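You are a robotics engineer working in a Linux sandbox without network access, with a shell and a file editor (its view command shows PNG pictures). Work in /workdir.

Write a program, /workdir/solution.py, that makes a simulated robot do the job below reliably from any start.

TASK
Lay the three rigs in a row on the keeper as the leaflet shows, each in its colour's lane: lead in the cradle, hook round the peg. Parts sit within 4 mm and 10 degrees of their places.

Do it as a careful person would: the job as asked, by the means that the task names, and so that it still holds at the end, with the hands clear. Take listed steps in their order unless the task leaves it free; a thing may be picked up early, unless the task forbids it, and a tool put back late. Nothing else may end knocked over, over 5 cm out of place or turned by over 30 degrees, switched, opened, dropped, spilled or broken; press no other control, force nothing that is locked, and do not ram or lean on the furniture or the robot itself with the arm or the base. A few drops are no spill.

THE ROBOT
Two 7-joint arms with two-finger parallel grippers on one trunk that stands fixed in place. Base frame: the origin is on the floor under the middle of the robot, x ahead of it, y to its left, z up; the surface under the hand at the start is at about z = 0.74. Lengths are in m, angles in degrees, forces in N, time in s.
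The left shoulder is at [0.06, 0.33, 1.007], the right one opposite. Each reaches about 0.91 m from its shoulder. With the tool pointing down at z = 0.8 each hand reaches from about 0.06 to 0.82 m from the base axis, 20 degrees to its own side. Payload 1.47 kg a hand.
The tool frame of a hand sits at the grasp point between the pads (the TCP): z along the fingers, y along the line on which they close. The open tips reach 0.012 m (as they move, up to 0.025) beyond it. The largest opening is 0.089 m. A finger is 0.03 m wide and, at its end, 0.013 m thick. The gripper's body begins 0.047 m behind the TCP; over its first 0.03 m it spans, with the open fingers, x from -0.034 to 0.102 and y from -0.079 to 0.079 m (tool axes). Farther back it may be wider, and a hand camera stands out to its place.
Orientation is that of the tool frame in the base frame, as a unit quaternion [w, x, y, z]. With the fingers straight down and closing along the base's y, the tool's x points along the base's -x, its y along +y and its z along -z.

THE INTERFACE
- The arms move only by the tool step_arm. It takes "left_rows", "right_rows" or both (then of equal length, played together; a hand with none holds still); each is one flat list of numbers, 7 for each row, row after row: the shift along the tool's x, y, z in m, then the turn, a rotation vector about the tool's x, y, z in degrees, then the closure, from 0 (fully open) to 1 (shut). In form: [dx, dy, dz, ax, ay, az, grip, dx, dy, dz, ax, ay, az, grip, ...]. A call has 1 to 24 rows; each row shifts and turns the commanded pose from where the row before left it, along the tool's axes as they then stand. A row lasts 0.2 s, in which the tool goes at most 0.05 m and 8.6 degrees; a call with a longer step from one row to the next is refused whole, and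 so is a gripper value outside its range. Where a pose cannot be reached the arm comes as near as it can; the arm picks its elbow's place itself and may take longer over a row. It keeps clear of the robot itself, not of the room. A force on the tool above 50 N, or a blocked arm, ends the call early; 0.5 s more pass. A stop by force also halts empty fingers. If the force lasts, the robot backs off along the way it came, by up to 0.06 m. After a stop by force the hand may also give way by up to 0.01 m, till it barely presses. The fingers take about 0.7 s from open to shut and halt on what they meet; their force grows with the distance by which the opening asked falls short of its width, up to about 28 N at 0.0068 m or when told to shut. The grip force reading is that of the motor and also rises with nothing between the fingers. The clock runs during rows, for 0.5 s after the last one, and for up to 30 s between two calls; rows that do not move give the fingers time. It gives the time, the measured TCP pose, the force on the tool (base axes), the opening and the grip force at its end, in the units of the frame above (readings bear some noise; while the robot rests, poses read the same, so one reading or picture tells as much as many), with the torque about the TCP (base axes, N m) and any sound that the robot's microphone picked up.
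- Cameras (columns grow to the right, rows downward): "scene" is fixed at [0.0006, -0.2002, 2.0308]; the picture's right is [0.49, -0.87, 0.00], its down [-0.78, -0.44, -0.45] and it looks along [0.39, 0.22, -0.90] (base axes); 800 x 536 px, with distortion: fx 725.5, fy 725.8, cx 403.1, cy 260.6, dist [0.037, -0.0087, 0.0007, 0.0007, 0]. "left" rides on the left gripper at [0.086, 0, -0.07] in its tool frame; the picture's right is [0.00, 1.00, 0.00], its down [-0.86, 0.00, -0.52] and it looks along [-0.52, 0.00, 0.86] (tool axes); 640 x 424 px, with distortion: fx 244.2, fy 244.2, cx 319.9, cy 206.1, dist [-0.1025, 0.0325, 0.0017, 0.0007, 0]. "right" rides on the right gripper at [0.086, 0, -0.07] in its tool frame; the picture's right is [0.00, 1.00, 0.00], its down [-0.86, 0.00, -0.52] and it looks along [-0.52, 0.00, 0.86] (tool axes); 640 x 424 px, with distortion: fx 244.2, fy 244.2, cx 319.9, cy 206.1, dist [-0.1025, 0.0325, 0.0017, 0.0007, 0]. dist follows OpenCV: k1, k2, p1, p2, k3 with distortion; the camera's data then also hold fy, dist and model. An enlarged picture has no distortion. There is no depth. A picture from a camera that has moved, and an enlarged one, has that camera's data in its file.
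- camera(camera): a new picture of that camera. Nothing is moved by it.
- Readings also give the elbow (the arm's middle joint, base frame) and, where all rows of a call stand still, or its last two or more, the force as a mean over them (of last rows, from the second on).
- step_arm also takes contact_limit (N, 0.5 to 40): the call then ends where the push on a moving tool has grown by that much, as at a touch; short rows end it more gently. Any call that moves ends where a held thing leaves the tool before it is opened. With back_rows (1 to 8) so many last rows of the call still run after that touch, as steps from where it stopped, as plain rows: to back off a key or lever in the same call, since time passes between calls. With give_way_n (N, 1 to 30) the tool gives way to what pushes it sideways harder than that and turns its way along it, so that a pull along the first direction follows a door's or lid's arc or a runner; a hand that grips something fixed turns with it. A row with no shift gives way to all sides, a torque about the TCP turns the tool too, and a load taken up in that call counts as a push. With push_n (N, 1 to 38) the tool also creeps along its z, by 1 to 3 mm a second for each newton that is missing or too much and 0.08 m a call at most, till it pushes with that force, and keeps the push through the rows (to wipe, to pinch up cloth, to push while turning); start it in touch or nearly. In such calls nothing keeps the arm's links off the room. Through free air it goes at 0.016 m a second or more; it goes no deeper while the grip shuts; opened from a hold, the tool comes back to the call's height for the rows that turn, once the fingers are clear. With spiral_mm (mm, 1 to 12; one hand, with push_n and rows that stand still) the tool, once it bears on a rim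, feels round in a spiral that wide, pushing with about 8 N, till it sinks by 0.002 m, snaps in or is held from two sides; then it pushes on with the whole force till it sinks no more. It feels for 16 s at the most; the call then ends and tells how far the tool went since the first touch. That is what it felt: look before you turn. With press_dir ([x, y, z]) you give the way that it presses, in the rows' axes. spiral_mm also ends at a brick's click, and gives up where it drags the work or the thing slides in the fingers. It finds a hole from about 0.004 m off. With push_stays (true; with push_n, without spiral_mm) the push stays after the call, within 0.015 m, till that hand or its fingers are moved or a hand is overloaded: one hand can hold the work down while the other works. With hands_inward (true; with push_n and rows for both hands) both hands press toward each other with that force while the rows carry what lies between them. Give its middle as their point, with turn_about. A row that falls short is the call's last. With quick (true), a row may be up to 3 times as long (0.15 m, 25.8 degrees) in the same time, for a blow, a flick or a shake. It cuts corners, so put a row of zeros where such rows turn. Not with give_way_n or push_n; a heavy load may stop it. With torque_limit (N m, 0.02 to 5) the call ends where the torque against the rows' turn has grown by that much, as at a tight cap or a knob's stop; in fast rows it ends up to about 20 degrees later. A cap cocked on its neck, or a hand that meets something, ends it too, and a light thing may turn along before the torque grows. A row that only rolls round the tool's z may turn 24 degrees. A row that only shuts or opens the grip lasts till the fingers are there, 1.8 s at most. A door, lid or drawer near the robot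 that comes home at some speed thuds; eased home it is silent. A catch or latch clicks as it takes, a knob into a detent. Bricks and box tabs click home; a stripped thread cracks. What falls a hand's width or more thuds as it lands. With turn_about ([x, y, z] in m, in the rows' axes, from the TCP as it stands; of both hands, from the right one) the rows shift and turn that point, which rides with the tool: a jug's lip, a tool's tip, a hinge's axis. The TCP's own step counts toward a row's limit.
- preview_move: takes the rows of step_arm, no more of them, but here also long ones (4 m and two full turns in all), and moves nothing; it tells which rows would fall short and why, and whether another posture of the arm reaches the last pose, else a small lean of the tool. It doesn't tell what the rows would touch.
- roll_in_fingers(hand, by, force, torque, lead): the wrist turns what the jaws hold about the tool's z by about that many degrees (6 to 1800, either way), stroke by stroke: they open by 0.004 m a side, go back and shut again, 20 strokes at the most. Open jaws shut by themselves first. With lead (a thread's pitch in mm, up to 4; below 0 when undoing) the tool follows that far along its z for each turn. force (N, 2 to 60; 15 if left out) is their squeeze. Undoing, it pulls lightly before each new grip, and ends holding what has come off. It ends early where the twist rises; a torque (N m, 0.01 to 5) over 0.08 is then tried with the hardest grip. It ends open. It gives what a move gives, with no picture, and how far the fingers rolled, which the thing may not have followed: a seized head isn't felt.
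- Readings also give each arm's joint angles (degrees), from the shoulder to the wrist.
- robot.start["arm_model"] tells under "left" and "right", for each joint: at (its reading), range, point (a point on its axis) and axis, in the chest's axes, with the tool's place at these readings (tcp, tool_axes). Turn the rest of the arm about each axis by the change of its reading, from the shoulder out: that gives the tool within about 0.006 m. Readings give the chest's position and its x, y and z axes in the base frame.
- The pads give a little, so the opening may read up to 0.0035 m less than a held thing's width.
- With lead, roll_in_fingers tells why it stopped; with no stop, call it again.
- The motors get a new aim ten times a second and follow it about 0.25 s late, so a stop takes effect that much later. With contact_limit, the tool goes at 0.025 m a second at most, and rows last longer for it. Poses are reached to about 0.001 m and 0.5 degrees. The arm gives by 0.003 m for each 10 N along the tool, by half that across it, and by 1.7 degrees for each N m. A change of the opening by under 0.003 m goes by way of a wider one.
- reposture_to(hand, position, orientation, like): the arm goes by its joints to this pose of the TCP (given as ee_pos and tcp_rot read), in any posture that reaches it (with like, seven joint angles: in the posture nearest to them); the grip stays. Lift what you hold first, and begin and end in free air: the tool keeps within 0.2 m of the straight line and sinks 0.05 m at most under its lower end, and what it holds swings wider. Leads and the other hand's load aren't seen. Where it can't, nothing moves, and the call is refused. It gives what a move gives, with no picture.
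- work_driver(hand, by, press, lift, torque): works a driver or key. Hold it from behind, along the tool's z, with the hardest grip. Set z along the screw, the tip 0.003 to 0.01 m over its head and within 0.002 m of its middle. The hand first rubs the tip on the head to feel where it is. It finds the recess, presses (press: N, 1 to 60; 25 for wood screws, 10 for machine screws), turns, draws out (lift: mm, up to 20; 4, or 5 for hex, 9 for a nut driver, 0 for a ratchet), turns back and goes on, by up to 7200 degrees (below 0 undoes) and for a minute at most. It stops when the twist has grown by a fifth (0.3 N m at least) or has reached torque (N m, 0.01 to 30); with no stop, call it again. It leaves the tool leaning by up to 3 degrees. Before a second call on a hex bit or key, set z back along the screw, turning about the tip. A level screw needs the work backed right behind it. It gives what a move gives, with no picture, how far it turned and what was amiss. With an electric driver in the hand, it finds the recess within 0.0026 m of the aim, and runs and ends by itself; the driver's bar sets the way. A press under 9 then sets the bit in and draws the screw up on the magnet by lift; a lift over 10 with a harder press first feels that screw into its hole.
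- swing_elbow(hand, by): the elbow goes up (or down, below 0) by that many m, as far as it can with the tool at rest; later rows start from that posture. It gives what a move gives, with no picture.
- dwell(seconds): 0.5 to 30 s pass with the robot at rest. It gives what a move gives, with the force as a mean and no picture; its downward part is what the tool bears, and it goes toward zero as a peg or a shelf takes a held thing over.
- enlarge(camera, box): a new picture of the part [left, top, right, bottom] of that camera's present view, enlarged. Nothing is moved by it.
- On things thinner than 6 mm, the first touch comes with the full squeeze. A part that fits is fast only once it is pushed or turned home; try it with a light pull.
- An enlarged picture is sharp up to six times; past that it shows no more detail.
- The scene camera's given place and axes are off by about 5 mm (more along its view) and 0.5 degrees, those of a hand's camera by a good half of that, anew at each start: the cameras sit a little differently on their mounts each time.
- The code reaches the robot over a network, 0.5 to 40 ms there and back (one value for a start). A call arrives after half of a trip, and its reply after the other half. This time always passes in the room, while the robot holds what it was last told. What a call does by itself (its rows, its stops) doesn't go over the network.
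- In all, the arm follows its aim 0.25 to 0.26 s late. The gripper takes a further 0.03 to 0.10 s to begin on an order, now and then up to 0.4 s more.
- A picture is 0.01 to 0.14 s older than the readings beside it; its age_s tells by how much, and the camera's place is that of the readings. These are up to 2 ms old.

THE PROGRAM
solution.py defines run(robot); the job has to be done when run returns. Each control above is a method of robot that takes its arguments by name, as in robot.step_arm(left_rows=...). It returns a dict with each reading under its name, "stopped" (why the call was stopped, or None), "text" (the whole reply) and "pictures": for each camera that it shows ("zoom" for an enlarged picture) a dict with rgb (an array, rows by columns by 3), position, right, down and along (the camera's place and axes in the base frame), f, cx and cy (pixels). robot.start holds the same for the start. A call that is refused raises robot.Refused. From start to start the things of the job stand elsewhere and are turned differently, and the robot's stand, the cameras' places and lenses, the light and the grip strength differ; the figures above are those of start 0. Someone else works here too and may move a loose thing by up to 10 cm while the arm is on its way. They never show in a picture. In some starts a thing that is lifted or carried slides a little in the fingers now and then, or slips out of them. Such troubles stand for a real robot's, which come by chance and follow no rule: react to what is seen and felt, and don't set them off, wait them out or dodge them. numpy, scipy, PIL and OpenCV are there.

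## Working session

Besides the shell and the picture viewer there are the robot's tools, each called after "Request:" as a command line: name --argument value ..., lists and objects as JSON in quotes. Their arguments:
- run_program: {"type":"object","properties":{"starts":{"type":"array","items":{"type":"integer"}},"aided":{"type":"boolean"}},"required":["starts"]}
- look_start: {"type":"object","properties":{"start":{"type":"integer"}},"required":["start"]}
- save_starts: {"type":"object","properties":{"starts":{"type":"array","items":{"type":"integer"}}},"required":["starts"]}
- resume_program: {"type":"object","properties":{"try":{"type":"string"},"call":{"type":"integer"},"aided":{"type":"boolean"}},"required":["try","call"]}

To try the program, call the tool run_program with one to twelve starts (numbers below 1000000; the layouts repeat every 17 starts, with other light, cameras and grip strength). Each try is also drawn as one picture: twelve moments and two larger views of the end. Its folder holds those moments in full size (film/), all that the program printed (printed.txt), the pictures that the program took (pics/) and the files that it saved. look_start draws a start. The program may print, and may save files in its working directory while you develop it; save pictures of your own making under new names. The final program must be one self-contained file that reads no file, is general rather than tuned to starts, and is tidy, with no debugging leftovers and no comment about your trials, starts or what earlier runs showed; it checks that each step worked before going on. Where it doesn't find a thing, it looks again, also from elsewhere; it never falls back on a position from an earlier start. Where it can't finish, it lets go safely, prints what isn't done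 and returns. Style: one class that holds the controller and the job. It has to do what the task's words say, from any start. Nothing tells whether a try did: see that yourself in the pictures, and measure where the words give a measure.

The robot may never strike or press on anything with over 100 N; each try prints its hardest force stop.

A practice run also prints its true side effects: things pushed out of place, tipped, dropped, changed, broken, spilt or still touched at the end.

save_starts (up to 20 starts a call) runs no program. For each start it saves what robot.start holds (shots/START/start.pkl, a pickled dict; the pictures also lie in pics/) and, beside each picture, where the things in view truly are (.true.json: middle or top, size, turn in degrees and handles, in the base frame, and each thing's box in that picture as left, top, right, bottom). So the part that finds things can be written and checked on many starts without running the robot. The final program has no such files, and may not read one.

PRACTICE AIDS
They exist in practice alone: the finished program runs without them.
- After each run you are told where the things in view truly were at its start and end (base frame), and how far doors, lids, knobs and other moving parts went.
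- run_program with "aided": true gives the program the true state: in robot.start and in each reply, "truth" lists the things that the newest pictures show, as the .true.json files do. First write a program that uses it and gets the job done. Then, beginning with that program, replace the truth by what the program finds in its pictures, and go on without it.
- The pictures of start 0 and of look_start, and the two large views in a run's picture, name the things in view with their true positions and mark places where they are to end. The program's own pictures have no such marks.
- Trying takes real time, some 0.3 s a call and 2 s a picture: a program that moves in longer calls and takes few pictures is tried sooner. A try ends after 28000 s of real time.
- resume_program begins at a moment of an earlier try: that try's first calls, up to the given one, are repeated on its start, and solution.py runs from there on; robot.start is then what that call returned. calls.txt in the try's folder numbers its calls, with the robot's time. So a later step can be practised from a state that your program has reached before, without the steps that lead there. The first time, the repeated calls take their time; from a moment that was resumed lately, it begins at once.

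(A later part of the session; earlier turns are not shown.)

View /workdir/runs/017_start7/film.png

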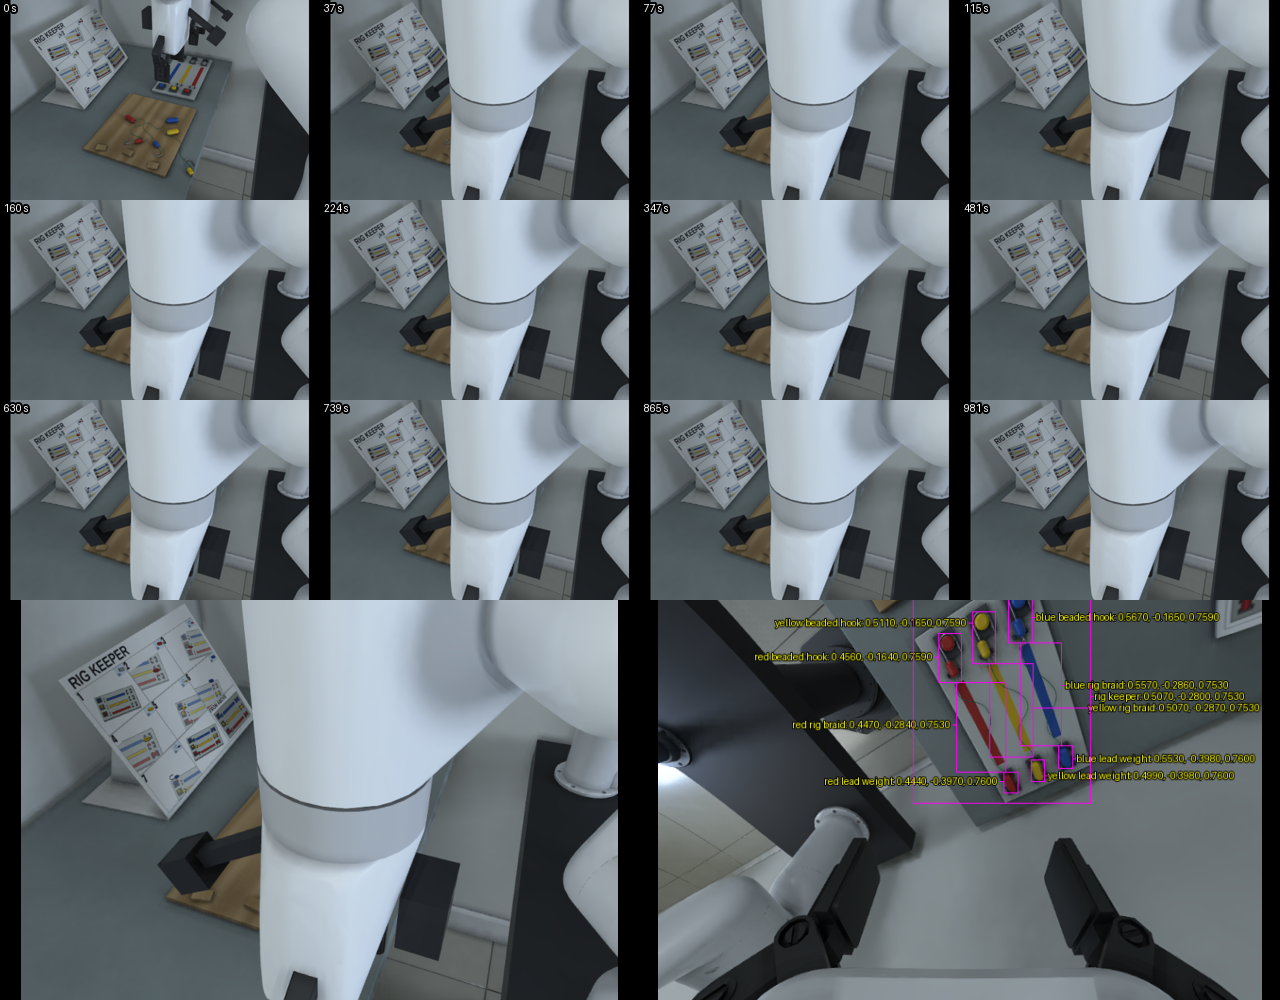

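```bash
cd /workdir; wc dev/p1_vision.py dev/p2_job.py dev/p3_debug.py; cat dev/p1_vision.py
```

```text
  537  3318 26618 dev/p1_vision.py
  734  4436 38011 dev/p2_job.py
   82   598  4849 dev/p3_debug.py
 1353  8352 69478 total
"""Lay three fishing rigs on their keeper: each lead in its cradle, each hook round its peg.

A pose is [x, y, z, yaw, pitch, roll] in metres and degrees. A hook's frame sits in the middle of
its bead with x toward the bend, a lead's in its middle with x toward the eye. A hand's frame sits
between the finger tips with x toward its camera and z up the fingers. The keeper's frame sits on
the middle of the yellow stripe with x toward the blue lane and y toward the pegs.
"""
from itertools import combinations, product
from types import SimpleNamespace

import cv2
import numpy as np
from scipy.ndimage import map_coordinates
from scipy.optimize import least_squares
from scipy.spatial import cKDTree
from scipy.spatial.transform import Rotation

LANES = {"red": -0.055, "yellow": 0.0, "blue": 0.055}
STRIPE = np.array([0.0077, 0.0798])     # half width and half length
PEG = np.array([0.0115, 0.1360])        # from the middle of its stripe
KEEPER_TOP = 0.752
PART_LEVEL = 0.754                      # about where the middle of a lying part is
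RESTING_ROLL = 14.0                     # a lying hook leans on its point


def lathe(profile, sides):
    """Corner points of a body round the x axis, from (x, radius) pairs."""
    turn = np.arange(sides) * 2 * np.pi / sides
    return np.array([[x, r * np.cos(a), r * np.sin(a)] for x, r in profile for a in turn])


def hook_wire(bend=0.032, radius=0.012, point=0.019):
    """Points along the middle of the hook's wire, and its direction at each."""
    arc = np.radians(np.arange(0, 181, 15))
    line = np.array([[x, 0, 0] for x in np.arange(0.017, bend - 0.001, 0.003)]
                    + [[bend + radius * np.sin(a), radius * (np.cos(a) - 1), 0] for a in arc]
                    + [[x, -2 * radius, 0] for x in np.arange(bend - 0.003, point, -0.003)])
    return line, unit(np.gradient(line, axis=0))


def unit(vectors):
    return vectors / np.maximum(np.linalg.norm(vectors, axis=-1, keepdims=True), 1e-12)


BODY = {"hook": lathe([(-0.0116, 0.004), (-0.008, 0.0069), (0.008, 0.0069), (0.0116, 0.004)], 24),
        "lead": lathe([(-0.0198, 0.006), (-0.014, 0.0091), (0.014, 0.0091), (0.0198, 0.006)], 6)}
AREA = {"hook": 290e-6, "lead": 620e-6}  # of the coloured body's outline
WIRE, WIRE_RUN = hook_wire()
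QUARTER_TURN = np.array([[0, 1], [-1, 0]])
COMPASS = np.array([[np.cos(a), np.sin(a)] for a in np.arange(32) * np.pi / 16])
RING = np.array([[0.0226 + 0.002 * c, 0, 0.002 * s] for c, s in COMPASS])  # the lead's eye


# ---------------------------------------------------------------- geometry

def wrap(angle):
    return (angle + 180.0) % 360.0 - 180.0


def axes(pose):
    return Rotation.from_euler("ZYX", np.asarray(pose)[..., 3:], degrees=True).as_matrix()


def place(pose, points):
    """Points of a pose's frame, in the base frame."""
    return np.asarray(points) @ axes(pose).T + pose[:3]


def local(pose, points):
    """Points of the base frame, in a pose's frame."""
    return (np.asarray(points) - pose[:3]) @ axes(pose)


def pose_of(position, rotation):
    return np.r_[position, Rotation.from_matrix(rotation).as_euler("ZYX", degrees=True)]


def compose(pose, inner):
    return pose_of(place(pose, inner[:3]), axes(pose) @ axes(inner))


def relative(pose, other):
    return pose_of(local(pose, other[:3]), axes(pose).T @ axes(other))


# ---------------------------------------------------------------- pictures

def make_view(picture, mount):
    """An enlarged (distortion-free) picture with its camera and its colour masks."""
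    given = Rotation.from_matrix(np.array([picture["right"], picture["down"], picture["along"]]).T)
    view = SimpleNamespace(rgb=picture["rgb"], f=picture["f"], ridges=None,
                           centre=np.array([picture["cx"], picture["cy"]]),
                           given=(np.array(picture["position"]), given.as_matrix()))
    red, green, blue = cv2.split(np.log(cv2.GaussianBlur(view.rgb, (0, 0), 0.8) + np.float32(8)))
    warm, cool = red - green, green - blue
    view.masks = {"red": (warm > 0.55) & (cool < 0.5),
                  "yellow": (cool > 0.62) & (warm < 0.45) & (warm > -0.2),
                  "blue": (cool < -0.33) & (warm < -0.15),
                  "braid": (warm < -0.35) & (cool > 0.0)}
    view.ignored = {colour: np.zeros(warm.shape, np.uint8) for colour in LANES}
    return remount(view, mount)


def remount(view, mount):
    """Correct a view's camera by the mount's error: a shift and a small turn in camera axes."""
    position, rotation = view.given
    view.position = position + rotation @ mount[:3]
    view.rotation = rotation @ Rotation.from_rotvec(mount[3:]).as_matrix()
    return view


def depth(view, points):
    return np.maximum((np.asarray(points) - view.position) @ view.rotation[:, 2], 1e-3)


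def project(view, points):
    sideways = (np.asarray(points) - view.position) @ view.rotation[:, :2]
    return sideways / depth(view, points)[..., None] * view.f + view.centre


def rays(view, pixels):
    flat = (np.asarray(pixels, float) - view.centre) / view.f
    return unit(flat @ view.rotation[:, :2].T + view.rotation[:, 2])


def on_level(view, pixels, z):
    ray = rays(view, pixels)
    return view.position + ray * (z - view.position[2]) / np.minimum(ray[..., 2:], -1e-3)


def sample(image, pixels, outside=0):
    return map_coordinates(image, [pixels[..., 1], pixels[..., 0]], order=1, cval=outside)


def disc(radius):
    size = 2 * max(1, int(round(radius))) + 1
    return cv2.getStructuringElement(cv2.MORPH_ELLIPSE, (size, size))


def silhouette(view, points):
    mask = np.zeros(view.rgb.shape[:2], np.uint8)
    corners = np.clip(project(view, points), -5000, 5000).round().astype(np.int32)
    return cv2.fillConvexPoly(mask, cv2.convexHull(corners), 1)


def contours(mask):
    found, _ = cv2.findContours(mask.astype(np.uint8), cv2.RETR_EXTERNAL, cv2.CHAIN_APPROX_NONE)
    return [c[:, 0] for c in found if len(c) >= 12]


def off_border(view, pixels, margin=2):
    size = np.array(view.rgb.shape[1::-1])
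    return ((pixels >= margin) & (pixels < size - margin)).all(-1)


# ---------------------------------------------------------------- the keeper

def spot_keeper(view):
    """The keeper's rough pose from any two of its stripes, or None."""
    stripes = {colour: [] for colour in LANES}
    for colour in LANES:
        for contour in contours(cv2.morphologyEx(view.masks[colour].astype(np.uint8), cv2.MORPH_CLOSE, disc(3))):
            flat = on_level(view, contour, KEEPER_TOP)[:, :2].astype(np.float32)
            middle, size, _ = cv2.minAreaRect(flat)
            if abs(max(size) - 2 * STRIPE[1]) < 0.012 and abs(min(size) - 2 * STRIPE[0]) < 0.008:
                stripes[colour].append(np.array(middle))
    for one, other in (("red", "blue"), ("red", "yellow"), ("yellow", "blue")):
        for start, end in product(stripes[one], stripes[other]):
            across = (end - start) / (LANES[other] - LANES[one])
            if abs(np.linalg.norm(across) - 1) < 0.1:
                yaw = np.degrees(np.arctan2(across[1], across[0]))
                return np.r_[start - LANES[one] * across, KEEPER_TOP, yaw, 0, 0]
    return None


def fit_keeper(views, mount, keeper, free):
    """Fit a camera's mount error and the keeper's pose, as far as named in free, to the stripes' edges.

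    Returns both, and the median misfit in metres.
    """
    def outside(view, pixels, pose, lane):
        flat = local(pose, on_level(view, pixels, pose[2]))[:, :2] - [lane, 0]
        return (np.abs(flat) - STRIPE).max(1)

    def misfits(x, edges):
        pose = keeper + np.r_[x[6:10], 0, 0]
        return np.concatenate([outside(remount(view, mount + x[:6]), pixels, pose, lane)
                               - x[10] * depth(view, pose[:3]) / view.f
                               for view, pixels, lane in edges])

    spread = np.r_[[0.003] * 3, [0.006] * 3, [0.02, 0.02, 0.0005, 3.0], 1.0]
    for name, entries in (("mount", [0, 1, 2, 3, 4, 5, 8]), ("keeper", [6, 7, 8, 9])):
        spread[entries] *= 1.0 if name in free else 1e-3
    x, edges = np.zeros(11), []
    for view in views:
        for colour, lane in LANES.items():
            pixels = np.vstack(contours(view.masks[colour]) + [np.zeros((0, 2))])[::4]
            pixels = pixels[off_border(view, pixels)]
            edges.append((view, pixels[np.abs(misfits(x, [(view, pixels, lane)])) < 0.015], lane))
    if sum(len(pixels) for _, pixels, _ in edges) < 150:
        return mount, keeper, np.inf
    for scatter in (0.008, 0.003, 0.001, 0.0005, 0.0003, 0.0003):
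        weights = 1 / (1 + (misfits(x, edges) / scatter) ** 2) / 0.0006
        x = least_squares(lambda x: np.r_[misfits(x, edges) * weights, x / spread], x, x_scale=spread).x
    return mount + x[:6], keeper + np.r_[x[6:10], 0, 0], np.median(np.abs(misfits(x, edges)))


def ignore_keeper(view, keeper):
    """Mark the keeper's stripes and pegs, so that they are not taken for parts."""
    margin = 0.001 + 0.006 * depth(view, keeper[:3])
    corners = np.array([[x, y, 0] for x in (-1, 1) for y in (-1, 1)]) * np.r_[STRIPE + margin, 0]
    peg = np.array([np.r_[PEG + (0.010 + margin) * way, z] for way in COMPASS for z in (0.005, 0.015)])
    for colour, lane in LANES.items():
        for points in (corners, peg):
            points = place(keeper, points + [lane, 0, 0])
            if depth(view, points).min() > 0.02:
                view.ignored[colour] |= silhouette(view, points)


# ---------------------------------------------------------------- the parts

def body_mask(view, colour, scale):
    """A colour's pixels off the keeper's markings, with the gaps under braid and wire closed."""
    mask = (view.masks[colour] & (view.ignored[colour] == 0)).astype(np.uint8)
    mask = cv2.morphologyEx(mask, cv2.MORPH_OPEN, disc(0.0006 * scale))
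    return cv2.morphologyEx(mask, cv2.MORPH_CLOSE, disc(0.0018 * scale))


def blobs(view, colour, near):
    """Compact patches of a colour, each with its ray, place and true area if it lies flat."""
    found = []
    for contour in contours(body_mask(view, colour, view.f / depth(view, near))):
        middle, size, angle = cv2.minAreaRect(contour)
        if max(size) < 4 * min(size) and off_border(view, contour).all():
            ray, spot = rays(view, middle), on_level(view, middle, PART_LEVEL)
            area = cv2.contourArea(contour) + len(contour) / 2
            area *= (depth(view, spot) / view.f) ** 2 * (ray @ view.rotation[:, 2])
            found.append(SimpleNamespace(origin=view.position, ray=ray, spot=spot, area=area))
    return found


def triangulate(sightings):
    """The point nearest to the blobs' rays, and how far the worst ray passes from it."""
    across = [np.eye(3) - np.outer(s.ray, s.ray) for s in sightings]
    point = np.linalg.lstsq(sum(across), sum(a @ s.origin for a, s in zip(across, sightings)),
                            rcond=None)[0]
    return point, max(np.linalg.norm(a @ (point - s.origin)) for a, s in zip(across, sightings))


def extents(view, colour, region, scale):
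    """How far a colour reaches within a region in each compass direction, in pixels.

    Also tells for each direction whether that end is in plain view.
    """
    pixels = np.vstack(contours(body_mask(view, colour, scale) & region) + [np.zeros((0, 2), int)])
    if len(pixels) == 0:
        return np.full(len(COMPASS), -1e6), np.zeros(len(COMPASS), bool)
    ends = pixels[(pixels @ COMPASS.T).argmax(0)]
    unknown = cv2.dilate(view.ignored[colour] | (1 - region), disc(3))
    plain = off_border(view, ends) & (unknown[ends[:, 1], ends[:, 0]] == 0)
    return (ends * COMPASS).sum(1) + 0.5, plain


def extent_misfit(view, seen, points, scale):
    """Seen less modelled extents in metres; a hidden end only counts where it sticks out."""
    reach, plain = seen
    misfit = (reach - (project(view, points) @ COMPASS.T).max(-2)) / scale
    return np.where(plain, misfit, np.maximum(misfit, 0))


RIDGE_SCALE = 2500.0    # pixels per metre in the ridge maps
RIDGE_TURNS = 12


def ridge_maps(view, middle):
    """For each direction, how much each spot round a hook looks like the middle of a bare wire."""
    zoom = RIDGE_SCALE * depth(view, middle) / view.f
    size = int(0.14 * RIDGE_SCALE)
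    shift = size / 2 - project(view, middle) * zoom
    smooth = cv2.GaussianBlur(np.log(view.rgb + np.float32(20)), (0, 0), max(0.7, 0.6 / zoom))
    coloured = np.any(list(view.masks.values()), axis=0).astype(np.float32)
    image, coloured = (cv2.warpAffine(source, np.c_[zoom * np.eye(2), shift], (size, size),
                                      borderMode=cv2.BORDER_REPLICATE) for source in (smooth, coloured))
    bare = 1 - cv2.dilate(coloured, disc(2))
    gx, gy = (cv2.Sobel(image, cv2.CV_32F, dx, 1 - dx, scale=1 / 8) * bare[..., None] for dx in (1, 0))
    xx, xy, yy = (gx * gx).sum(2), (gx * gy).sum(2), (gy * gy).sum(2)
    grid = np.mgrid[-5:6, -5:6].astype(np.float32)
    maps = []
    for angle in np.arange(RIDGE_TURNS) * np.pi / RIDGE_TURNS:
        c, s = np.float32(np.cos(angle)), np.float32(np.sin(angle))
        crosswise = np.maximum(xx * s * s - 2 * xy * c * s + yy * c * c, 0)
        edge = np.maximum(np.sqrt(crosswise) - np.sqrt(np.maximum(xx + yy - crosswise, 0)), 0)
        edge /= edge + 0.05
        along, across = grid[1] * c + grid[0] * s, grid[0] * c - grid[1] * s
        kernel = np.exp(-0.5 * ((along / 4) ** 2 + (across / 0.9) ** 2)).round(3)
        edge = cv2.filter2D(edge, -1, kernel / kernel.sum())
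        bands = [cv2.warpAffine(edge, np.float32([[1, 0, -s * offset], [0, 1, c * offset]]), edge.shape[::-1])
                 for offset in (2.3, -2.3, 7, -7)]
        maps.append(np.minimum(bands[0], bands[1]) - (bands[2] + bands[3]) / 4)
    return SimpleNamespace(maps=np.array(maps) * (1 - coloured), zoom=zoom, shift=shift, middle=middle)


def ridge_strength(view, middle, pixels, runs):
    """The ridge maps at these pixels, for wire running in these picture directions."""
    if view.ridges is None or np.linalg.norm(view.ridges.middle - middle) > 0.012:
        view.ridges = ridge_maps(view, middle)
    turn = np.round(np.arctan2(runs[..., 1], runs[..., 0]) / np.pi * RIDGE_TURNS) % RIDGE_TURNS
    at = pixels * view.ridges.zoom + view.ridges.shift
    turn = np.broadcast_to(turn, at.shape[:-1])
    return map_coordinates(view.ridges.maps, [turn, at[..., 1], at[..., 0]], order=1)


def trace_wire(view, pose, scale, span):
    """Where the wire is seen beside its modelled points: pixels, normals and weights."""
    pixels = project(view, place(pose, WIRE))
    runs = unit(project(view, place(pose, WIRE + 0.001 * WIRE_RUN)) - pixels)
    normals = runs @ QUARTER_TURN
    offsets = np.linspace(-span, span, 41) * scale
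    across = pixels[:, None] + offsets[:, None] * normals[:, None]
    profile = ridge_strength(view, pose[:3], across, runs[:, None])
    peak = profile.max(1)
    top = np.maximum(profile - 0.7 * peak[:, None], 0) + 1e-9
    pixels = pixels + (top @ offsets / top.sum(1))[:, None] * normals
    return pixels, normals, np.clip(peak / 0.2, 0, 1)


def search_turn(views, colour, kind, middle):
    """The best of many orientations for a part with this middle."""
    poses = np.array([[*middle, yaw, pitch, 0] for yaw in range(0, 360, 4)
                      for pitch in range(-32, 33, 8)], float)
    cost = 0.1 * (poses[:, 4] / 30) ** 2
    for view in views:
        scale = view.f / depth(view, middle)
        around = np.linalg.norm(BODY[kind], axis=1).max() + 0.004
        ball = middle + around * COMPASS @ view.rotation[:, :2].T
        seen = extents(view, colour, silhouette(view, ball), scale)
        misfit = extent_misfit(view, seen, BODY[kind] @ axes(poses).transpose(0, 2, 1) + middle, scale)
        shift = misfit @ COMPASS * 2 / len(COMPASS)
        cost += np.abs(misfit - shift @ COMPASS.T).mean(1) / 0.002
    if kind == "lead":
        return poses[cost.argmin()]
    likely, rolls = np.argsort(cost)[:300], np.arange(-165, 181, 15)
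    poses, cost = np.repeat(poses[likely], len(rolls), 0), np.repeat(cost[likely], len(rolls))
    poses[:, 5] = np.tile(rolls, len(likely))
    turned = axes(poses).transpose(0, 2, 1)
    for view in views:
        scale = view.f / depth(view, middle)
        pixels = project(view, WIRE @ turned + middle)
        runs = project(view, (WIRE + 0.001 * WIRE_RUN) @ turned + middle) - pixels
        # Wire that is foreshortened, or that hides the other leg, is worth less.
        apart = np.abs(((pixels[:, -1] - pixels[:, 0]) @ QUARTER_TURN * unit(runs[:, 0])).sum(1)) / scale
        worth = np.linalg.norm(runs, axis=2) / (0.001 * scale) * np.clip(0.4 + apart / 0.015, 0, 1)[:, None]
        cost -= (worth * (np.minimum(ridge_strength(view, middle, pixels, runs), 0.2) - 0.03)).mean(1) / 0.05
    return poses[cost.argmin()]


def search_wire(view, colour, near):
    """The likeliest pose of a hook lying flat round a place, also with its bead on a like colour."""
    steps = np.arange(-0.036, 0.0361, 0.0012)
    shifts = np.array([[x, y, 0] for x in steps for y in steps])
    coloured = sample(view.masks[colour].astype(np.float32), project(view, near + shifts)) > 0.5
    shifts = np.vstack([shifts[coloured], np.zeros(3)])
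    best, most = None, -np.inf
    for yaw, roll in product(range(0, 360, 5), (RESTING_ROLL, 180 - RESTING_ROLL)):
        pose = np.r_[near, yaw, 0, roll]
        wire = place(pose, WIRE)
        runs = project(view, place(pose, WIRE + 0.001 * WIRE_RUN)) - project(view, wire)
        scores = np.minimum(ridge_strength(view, near, project(view, wire + shifts[:, None]), runs), 0.2).mean(1)
        if scores.max() > most:
            best, most = pose + np.r_[shifts[scores.argmax()], 0, 0, 0], scores.max()
    return best


def fit_part(views, colour, kind, pose, spread=(0.01, 0.01, 0.003, 30, 15, 30)):
    """Refine a part's pose, which is known to about spread, on its outline and its wire.

    Returns the pose with the outline's misfit in metres and the share of wire that was seen.
    """
    prior = pose
    scales = [view.f / depth(view, pose[:3]) for view in views]

    def misfits(pose):
        body, wire = place(pose, BODY[kind]), place(pose, WIRE)
        return (np.concatenate([extent_misfit(view, seen, body, scale)
                                for view, seen, scale in zip(views, outlines, scales)]),
                np.array([((project(view, wire) - pixels) * normals).sum(1) * weights / scale
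                          for view, (pixels, normals, weights), scale in zip(views, traces, scales)]))

    def residuals(pose):
        outline, wire = misfits(pose)
        return np.r_[outline / 0.0005, wire.ravel() / 0.0004, (pose - prior) / spread]

    for span in (0.005, 0.003, 0.002):
        outlines = [extents(view, colour, cv2.dilate(silhouette(view, place(pose, BODY[kind])),
                                                     disc(span * scale)), scale)
                    for view, scale in zip(views, scales)]
        traces = [trace_wire(view, pose, scale, span) for view, scale in zip(views, scales)
                  if kind == "hook"]
        pose = least_squares(residuals, pose, loss="soft_l1", x_scale=[0.001] * 3 + [2] * 3).x
    outline, wire = misfits(pose)
    plain = np.concatenate([seen[1] for seen in outlines])
    shares = [np.mean(weights * (np.abs(off) < 0.001)) for (_, _, weights), off in zip(traces, wire)]
    unseen = 0.0 if min(shares, default=0) > 0.7 else np.inf
    return SimpleNamespace(pose=pose, wire=min(shares, default=1.0), views=len(views),
                           misfit=np.abs(outline[plain]).mean() if plain.mean() > 0.25 else unseen)


def eye_likeness(view, pose):
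    """How much the front of this lead pose shows a metal eye with the braid at it."""
    scale = view.f / depth(view, pose[:3])
    grey = cv2.GaussianBlur(np.log(view.rgb.mean(2, dtype=np.float32) + 20), (0, 0), 0.0002 * scale)
    edges = np.hypot(*np.gradient(grey)) * 0.001 * scale
    coloured = np.any([view.masks[colour] for colour in LANES], axis=0).astype(np.uint8)
    edges *= cv2.dilate(coloured, disc(0.0007 * scale)) == 0
    patch = np.concatenate([COMPASS * r for r in np.linspace(0.15, 1, 8)])
    eye = project(view, place(pose, [0.0232, 0, 0]))
    metal = sample(np.minimum(edges, 0.6), eye + patch * 0.0025 * scale).mean()
    braid = sample(view.masks["braid"].astype(np.float32), eye + patch * 0.007 * scale).mean()
    return metal + min(braid, 0.05)


def ring_roll(view, colour, pose):
    """The roll of a lead, 0 or 60 degrees either way, from its eye ring as seen before its nose."""
    scale = view.f / depth(view, pose[:3])
    nose = cv2.erode(silhouette(view, place(pose, BODY["lead"])), disc(0.0005 * scale)) > 0
    pixels = np.argwhere(nose & ~view.masks["braid"])[:, ::-1]
    pixels = pixels[np.linalg.norm(pixels - project(view, place(pose, RING.mean(0))), axis=1) < 0.004 * scale]
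    metal = ~view.masks[colour][pixels[:, 1], pixels[:, 0]]
    image = cv2.GaussianBlur(np.log(view.rgb + np.float32(20)), (0, 0), 0.0001 * scale)
    wire = 0.0007 * scale

    def likeness(ring):
        cover = cKDTree(ring).query(pixels)[0] < wire
        ends = ring[(ring @ COMPASS.T).argmax(0)]
        step = np.linalg.norm([sample(image[..., channel], ends + 0.75 * wire * COMPASS)
                               - sample(image[..., channel], ends + 1.25 * wire * COMPASS)
                               for channel in range(3)], axis=0)
        return (cover & metal).sum() / ((cover | metal).sum() + 1) + 2 * np.mean(step / (step + 0.2))

    rings = {roll: project(view, place(pose + [0, 0, 0, 0, 0, roll], RING)) for roll in (0, 60, -60)}
    shifts = np.array(list(product(np.linspace(-0.001, 0.001, 11), repeat=2))) * scale
    return max(rings, key=lambda roll: max(likeness(rings[roll] + shift) for shift in shifts))


def find_part(views, colour, kind, near):
    """A part's pose from close views with no knowledge of how it is turned, or None."""
    sightings = []
    for view in views:
        def oddness(blob):
            return abs(np.log(blob.area / AREA[kind])) + np.linalg.norm((blob.spot - near)[:2]) / 0.06
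        blob = min(blobs(view, colour, near), key=oddness, default=None)
        if blob is None or oddness(blob) > 1.6:
            return None
        sightings.append(blob)
    middle = triangulate(sightings)[0] if len(views) > 1 else \
        on_level(views[0], project(views[0], sightings[0].spot), near[2])
    pose = search_turn(views, colour, kind, middle)
    fit = fit_part(views, colour, kind, pose)
    if kind == "lead":
        other_way = compose(fit.pose, np.array([0, 0, 0, 180.0, 0, 0]))
        fit.eye = sum(eye_likeness(view, fit.pose) - eye_likeness(view, other_way) for view in views)
        if fit.eye < 0:
            fit.pose, fit.eye = other_way, -fit.eye
    return fit


def measure_part(views, colour, kind, expected):
    """The best fit of a part round an expected pose, or None, and whether it can be trusted."""
    def tries():
        if kind == "hook":
            yield fit_part(views, colour, kind, expected)
        yield find_part(views, colour, kind, expected[:3])
        if kind == "hook":
            # A hook that creeps between the views fits the last one only.
            pose = search_wire(views[-1], colour, expected[:3])
            yield fit_part(views, colour, kind, pose)
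            for fit in (fit_part(views[-1:], colour, kind, pose, (0.01, 0.01, 0.001, 30, 5, 10)),
                        find_part(views[-1:], colour, kind, expected[:3])):
                yield fit if fit is not None and abs(fit.pose[2] - expected[2]) < 0.005 else None

    def worth(fit):
        return fit.wire + (fit.misfit < 0.0007 and abs(fit.pose[4]) < 35) - 0.15 * (fit.views == 1)

    fits = []
    for fit in filter(None, tries()):
        fits.append(fit)
        if worth(fit) > 1.85:
            break
    best = max(fits, key=worth, default=None)
    return best, best is not None and worth(best) > 1.55


def match_parts(views, colour, known):
    """Add rough poses of a rig's missing parts, from patches at table height in two overviews."""
    seen = [blobs(view, colour, on_level(view, np.array(view.rgb.shape[1::-1]) / 2, PART_LEVEL))
            for view in views]
    patches = []
    for i, j in combinations(range(len(views)), 2):
        for pair in product(seen[i], seen[j]):
            point, miss = triangulate(pair)
            small, large = sorted(blob.area for blob in pair)
            if (miss < 0.004 and -0.02 < point[2] - PART_LEVEL < 0.028 and pair[0].ray @ pair[1].ray < 0.99
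                    and small > AREA["hook"] / 2 and large < 2 * min(small, AREA["lead"])
                    and all(np.linalg.norm(point - patch.point) > 0.012 for patch in patches)
                    and all(np.linalg.norm(point - pose[:3]) > 0.02 for pose in known.values())):
                patches.append(SimpleNamespace(point=point, area=large, views=[views[i], views[j]]))
    found, best = dict(known), 0.3
    for patch in [] if "hook" in known else patches:
        fit = find_part(patch.views, colour, "hook", patch.point) if patch.area < 1.6 * AREA["hook"] else None
        if fit is not None and fit.wire > best:
            found["hook"], best = fit.pose, fit.wire
    others = [p for p in patches if "hook" not in found or np.linalg.norm(p.point - found["hook"][:3]) > 0.012]
    if others and "lead" not in known:
        patch = min(others, key=lambda patch: abs(np.log(patch.area / AREA["lead"])))
        fit = find_part(patch.views, colour, "lead", patch.point)
        found["lead"] = np.r_[patch.point, 0, 0, 0] if fit is None else fit.pose
    return found


def clutter_map(views, keeper):
    """A function that tells how many edges lie round a line between two points of the keeper's frame."""
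    step, half = 0.002, 0.7
    xs = np.arange(-half, half, step)
    grid = place(keeper, np.stack([*np.meshgrid(xs, xs, indexing="ij"), np.zeros((len(xs),) * 2)], -1))
    maps = []
    for view in views:
        image = cv2.GaussianBlur(np.log(view.rgb + np.float32(20)), (0, 0), 0.8)
        edges = np.linalg.norm(np.gradient(image, axis=(0, 1)), axis=(0, 3)) > 0.06
        edges = edges + 3.0 * np.any([view.masks[colour] for colour in LANES], axis=0)
        maps.append(sample(edges, project(view, grid), outside=1))
    spread = cv2.GaussianBlur(np.min(maps, axis=0), (0, 0), 0.022 / step)

    def clutter(ends):
        at = ((np.linspace(*ends, 5) + half) / step).astype(int)
        return spread[at[:, 0], at[:, 1]] @ [4, 1, 1, 1, 2]

    return clutter
```

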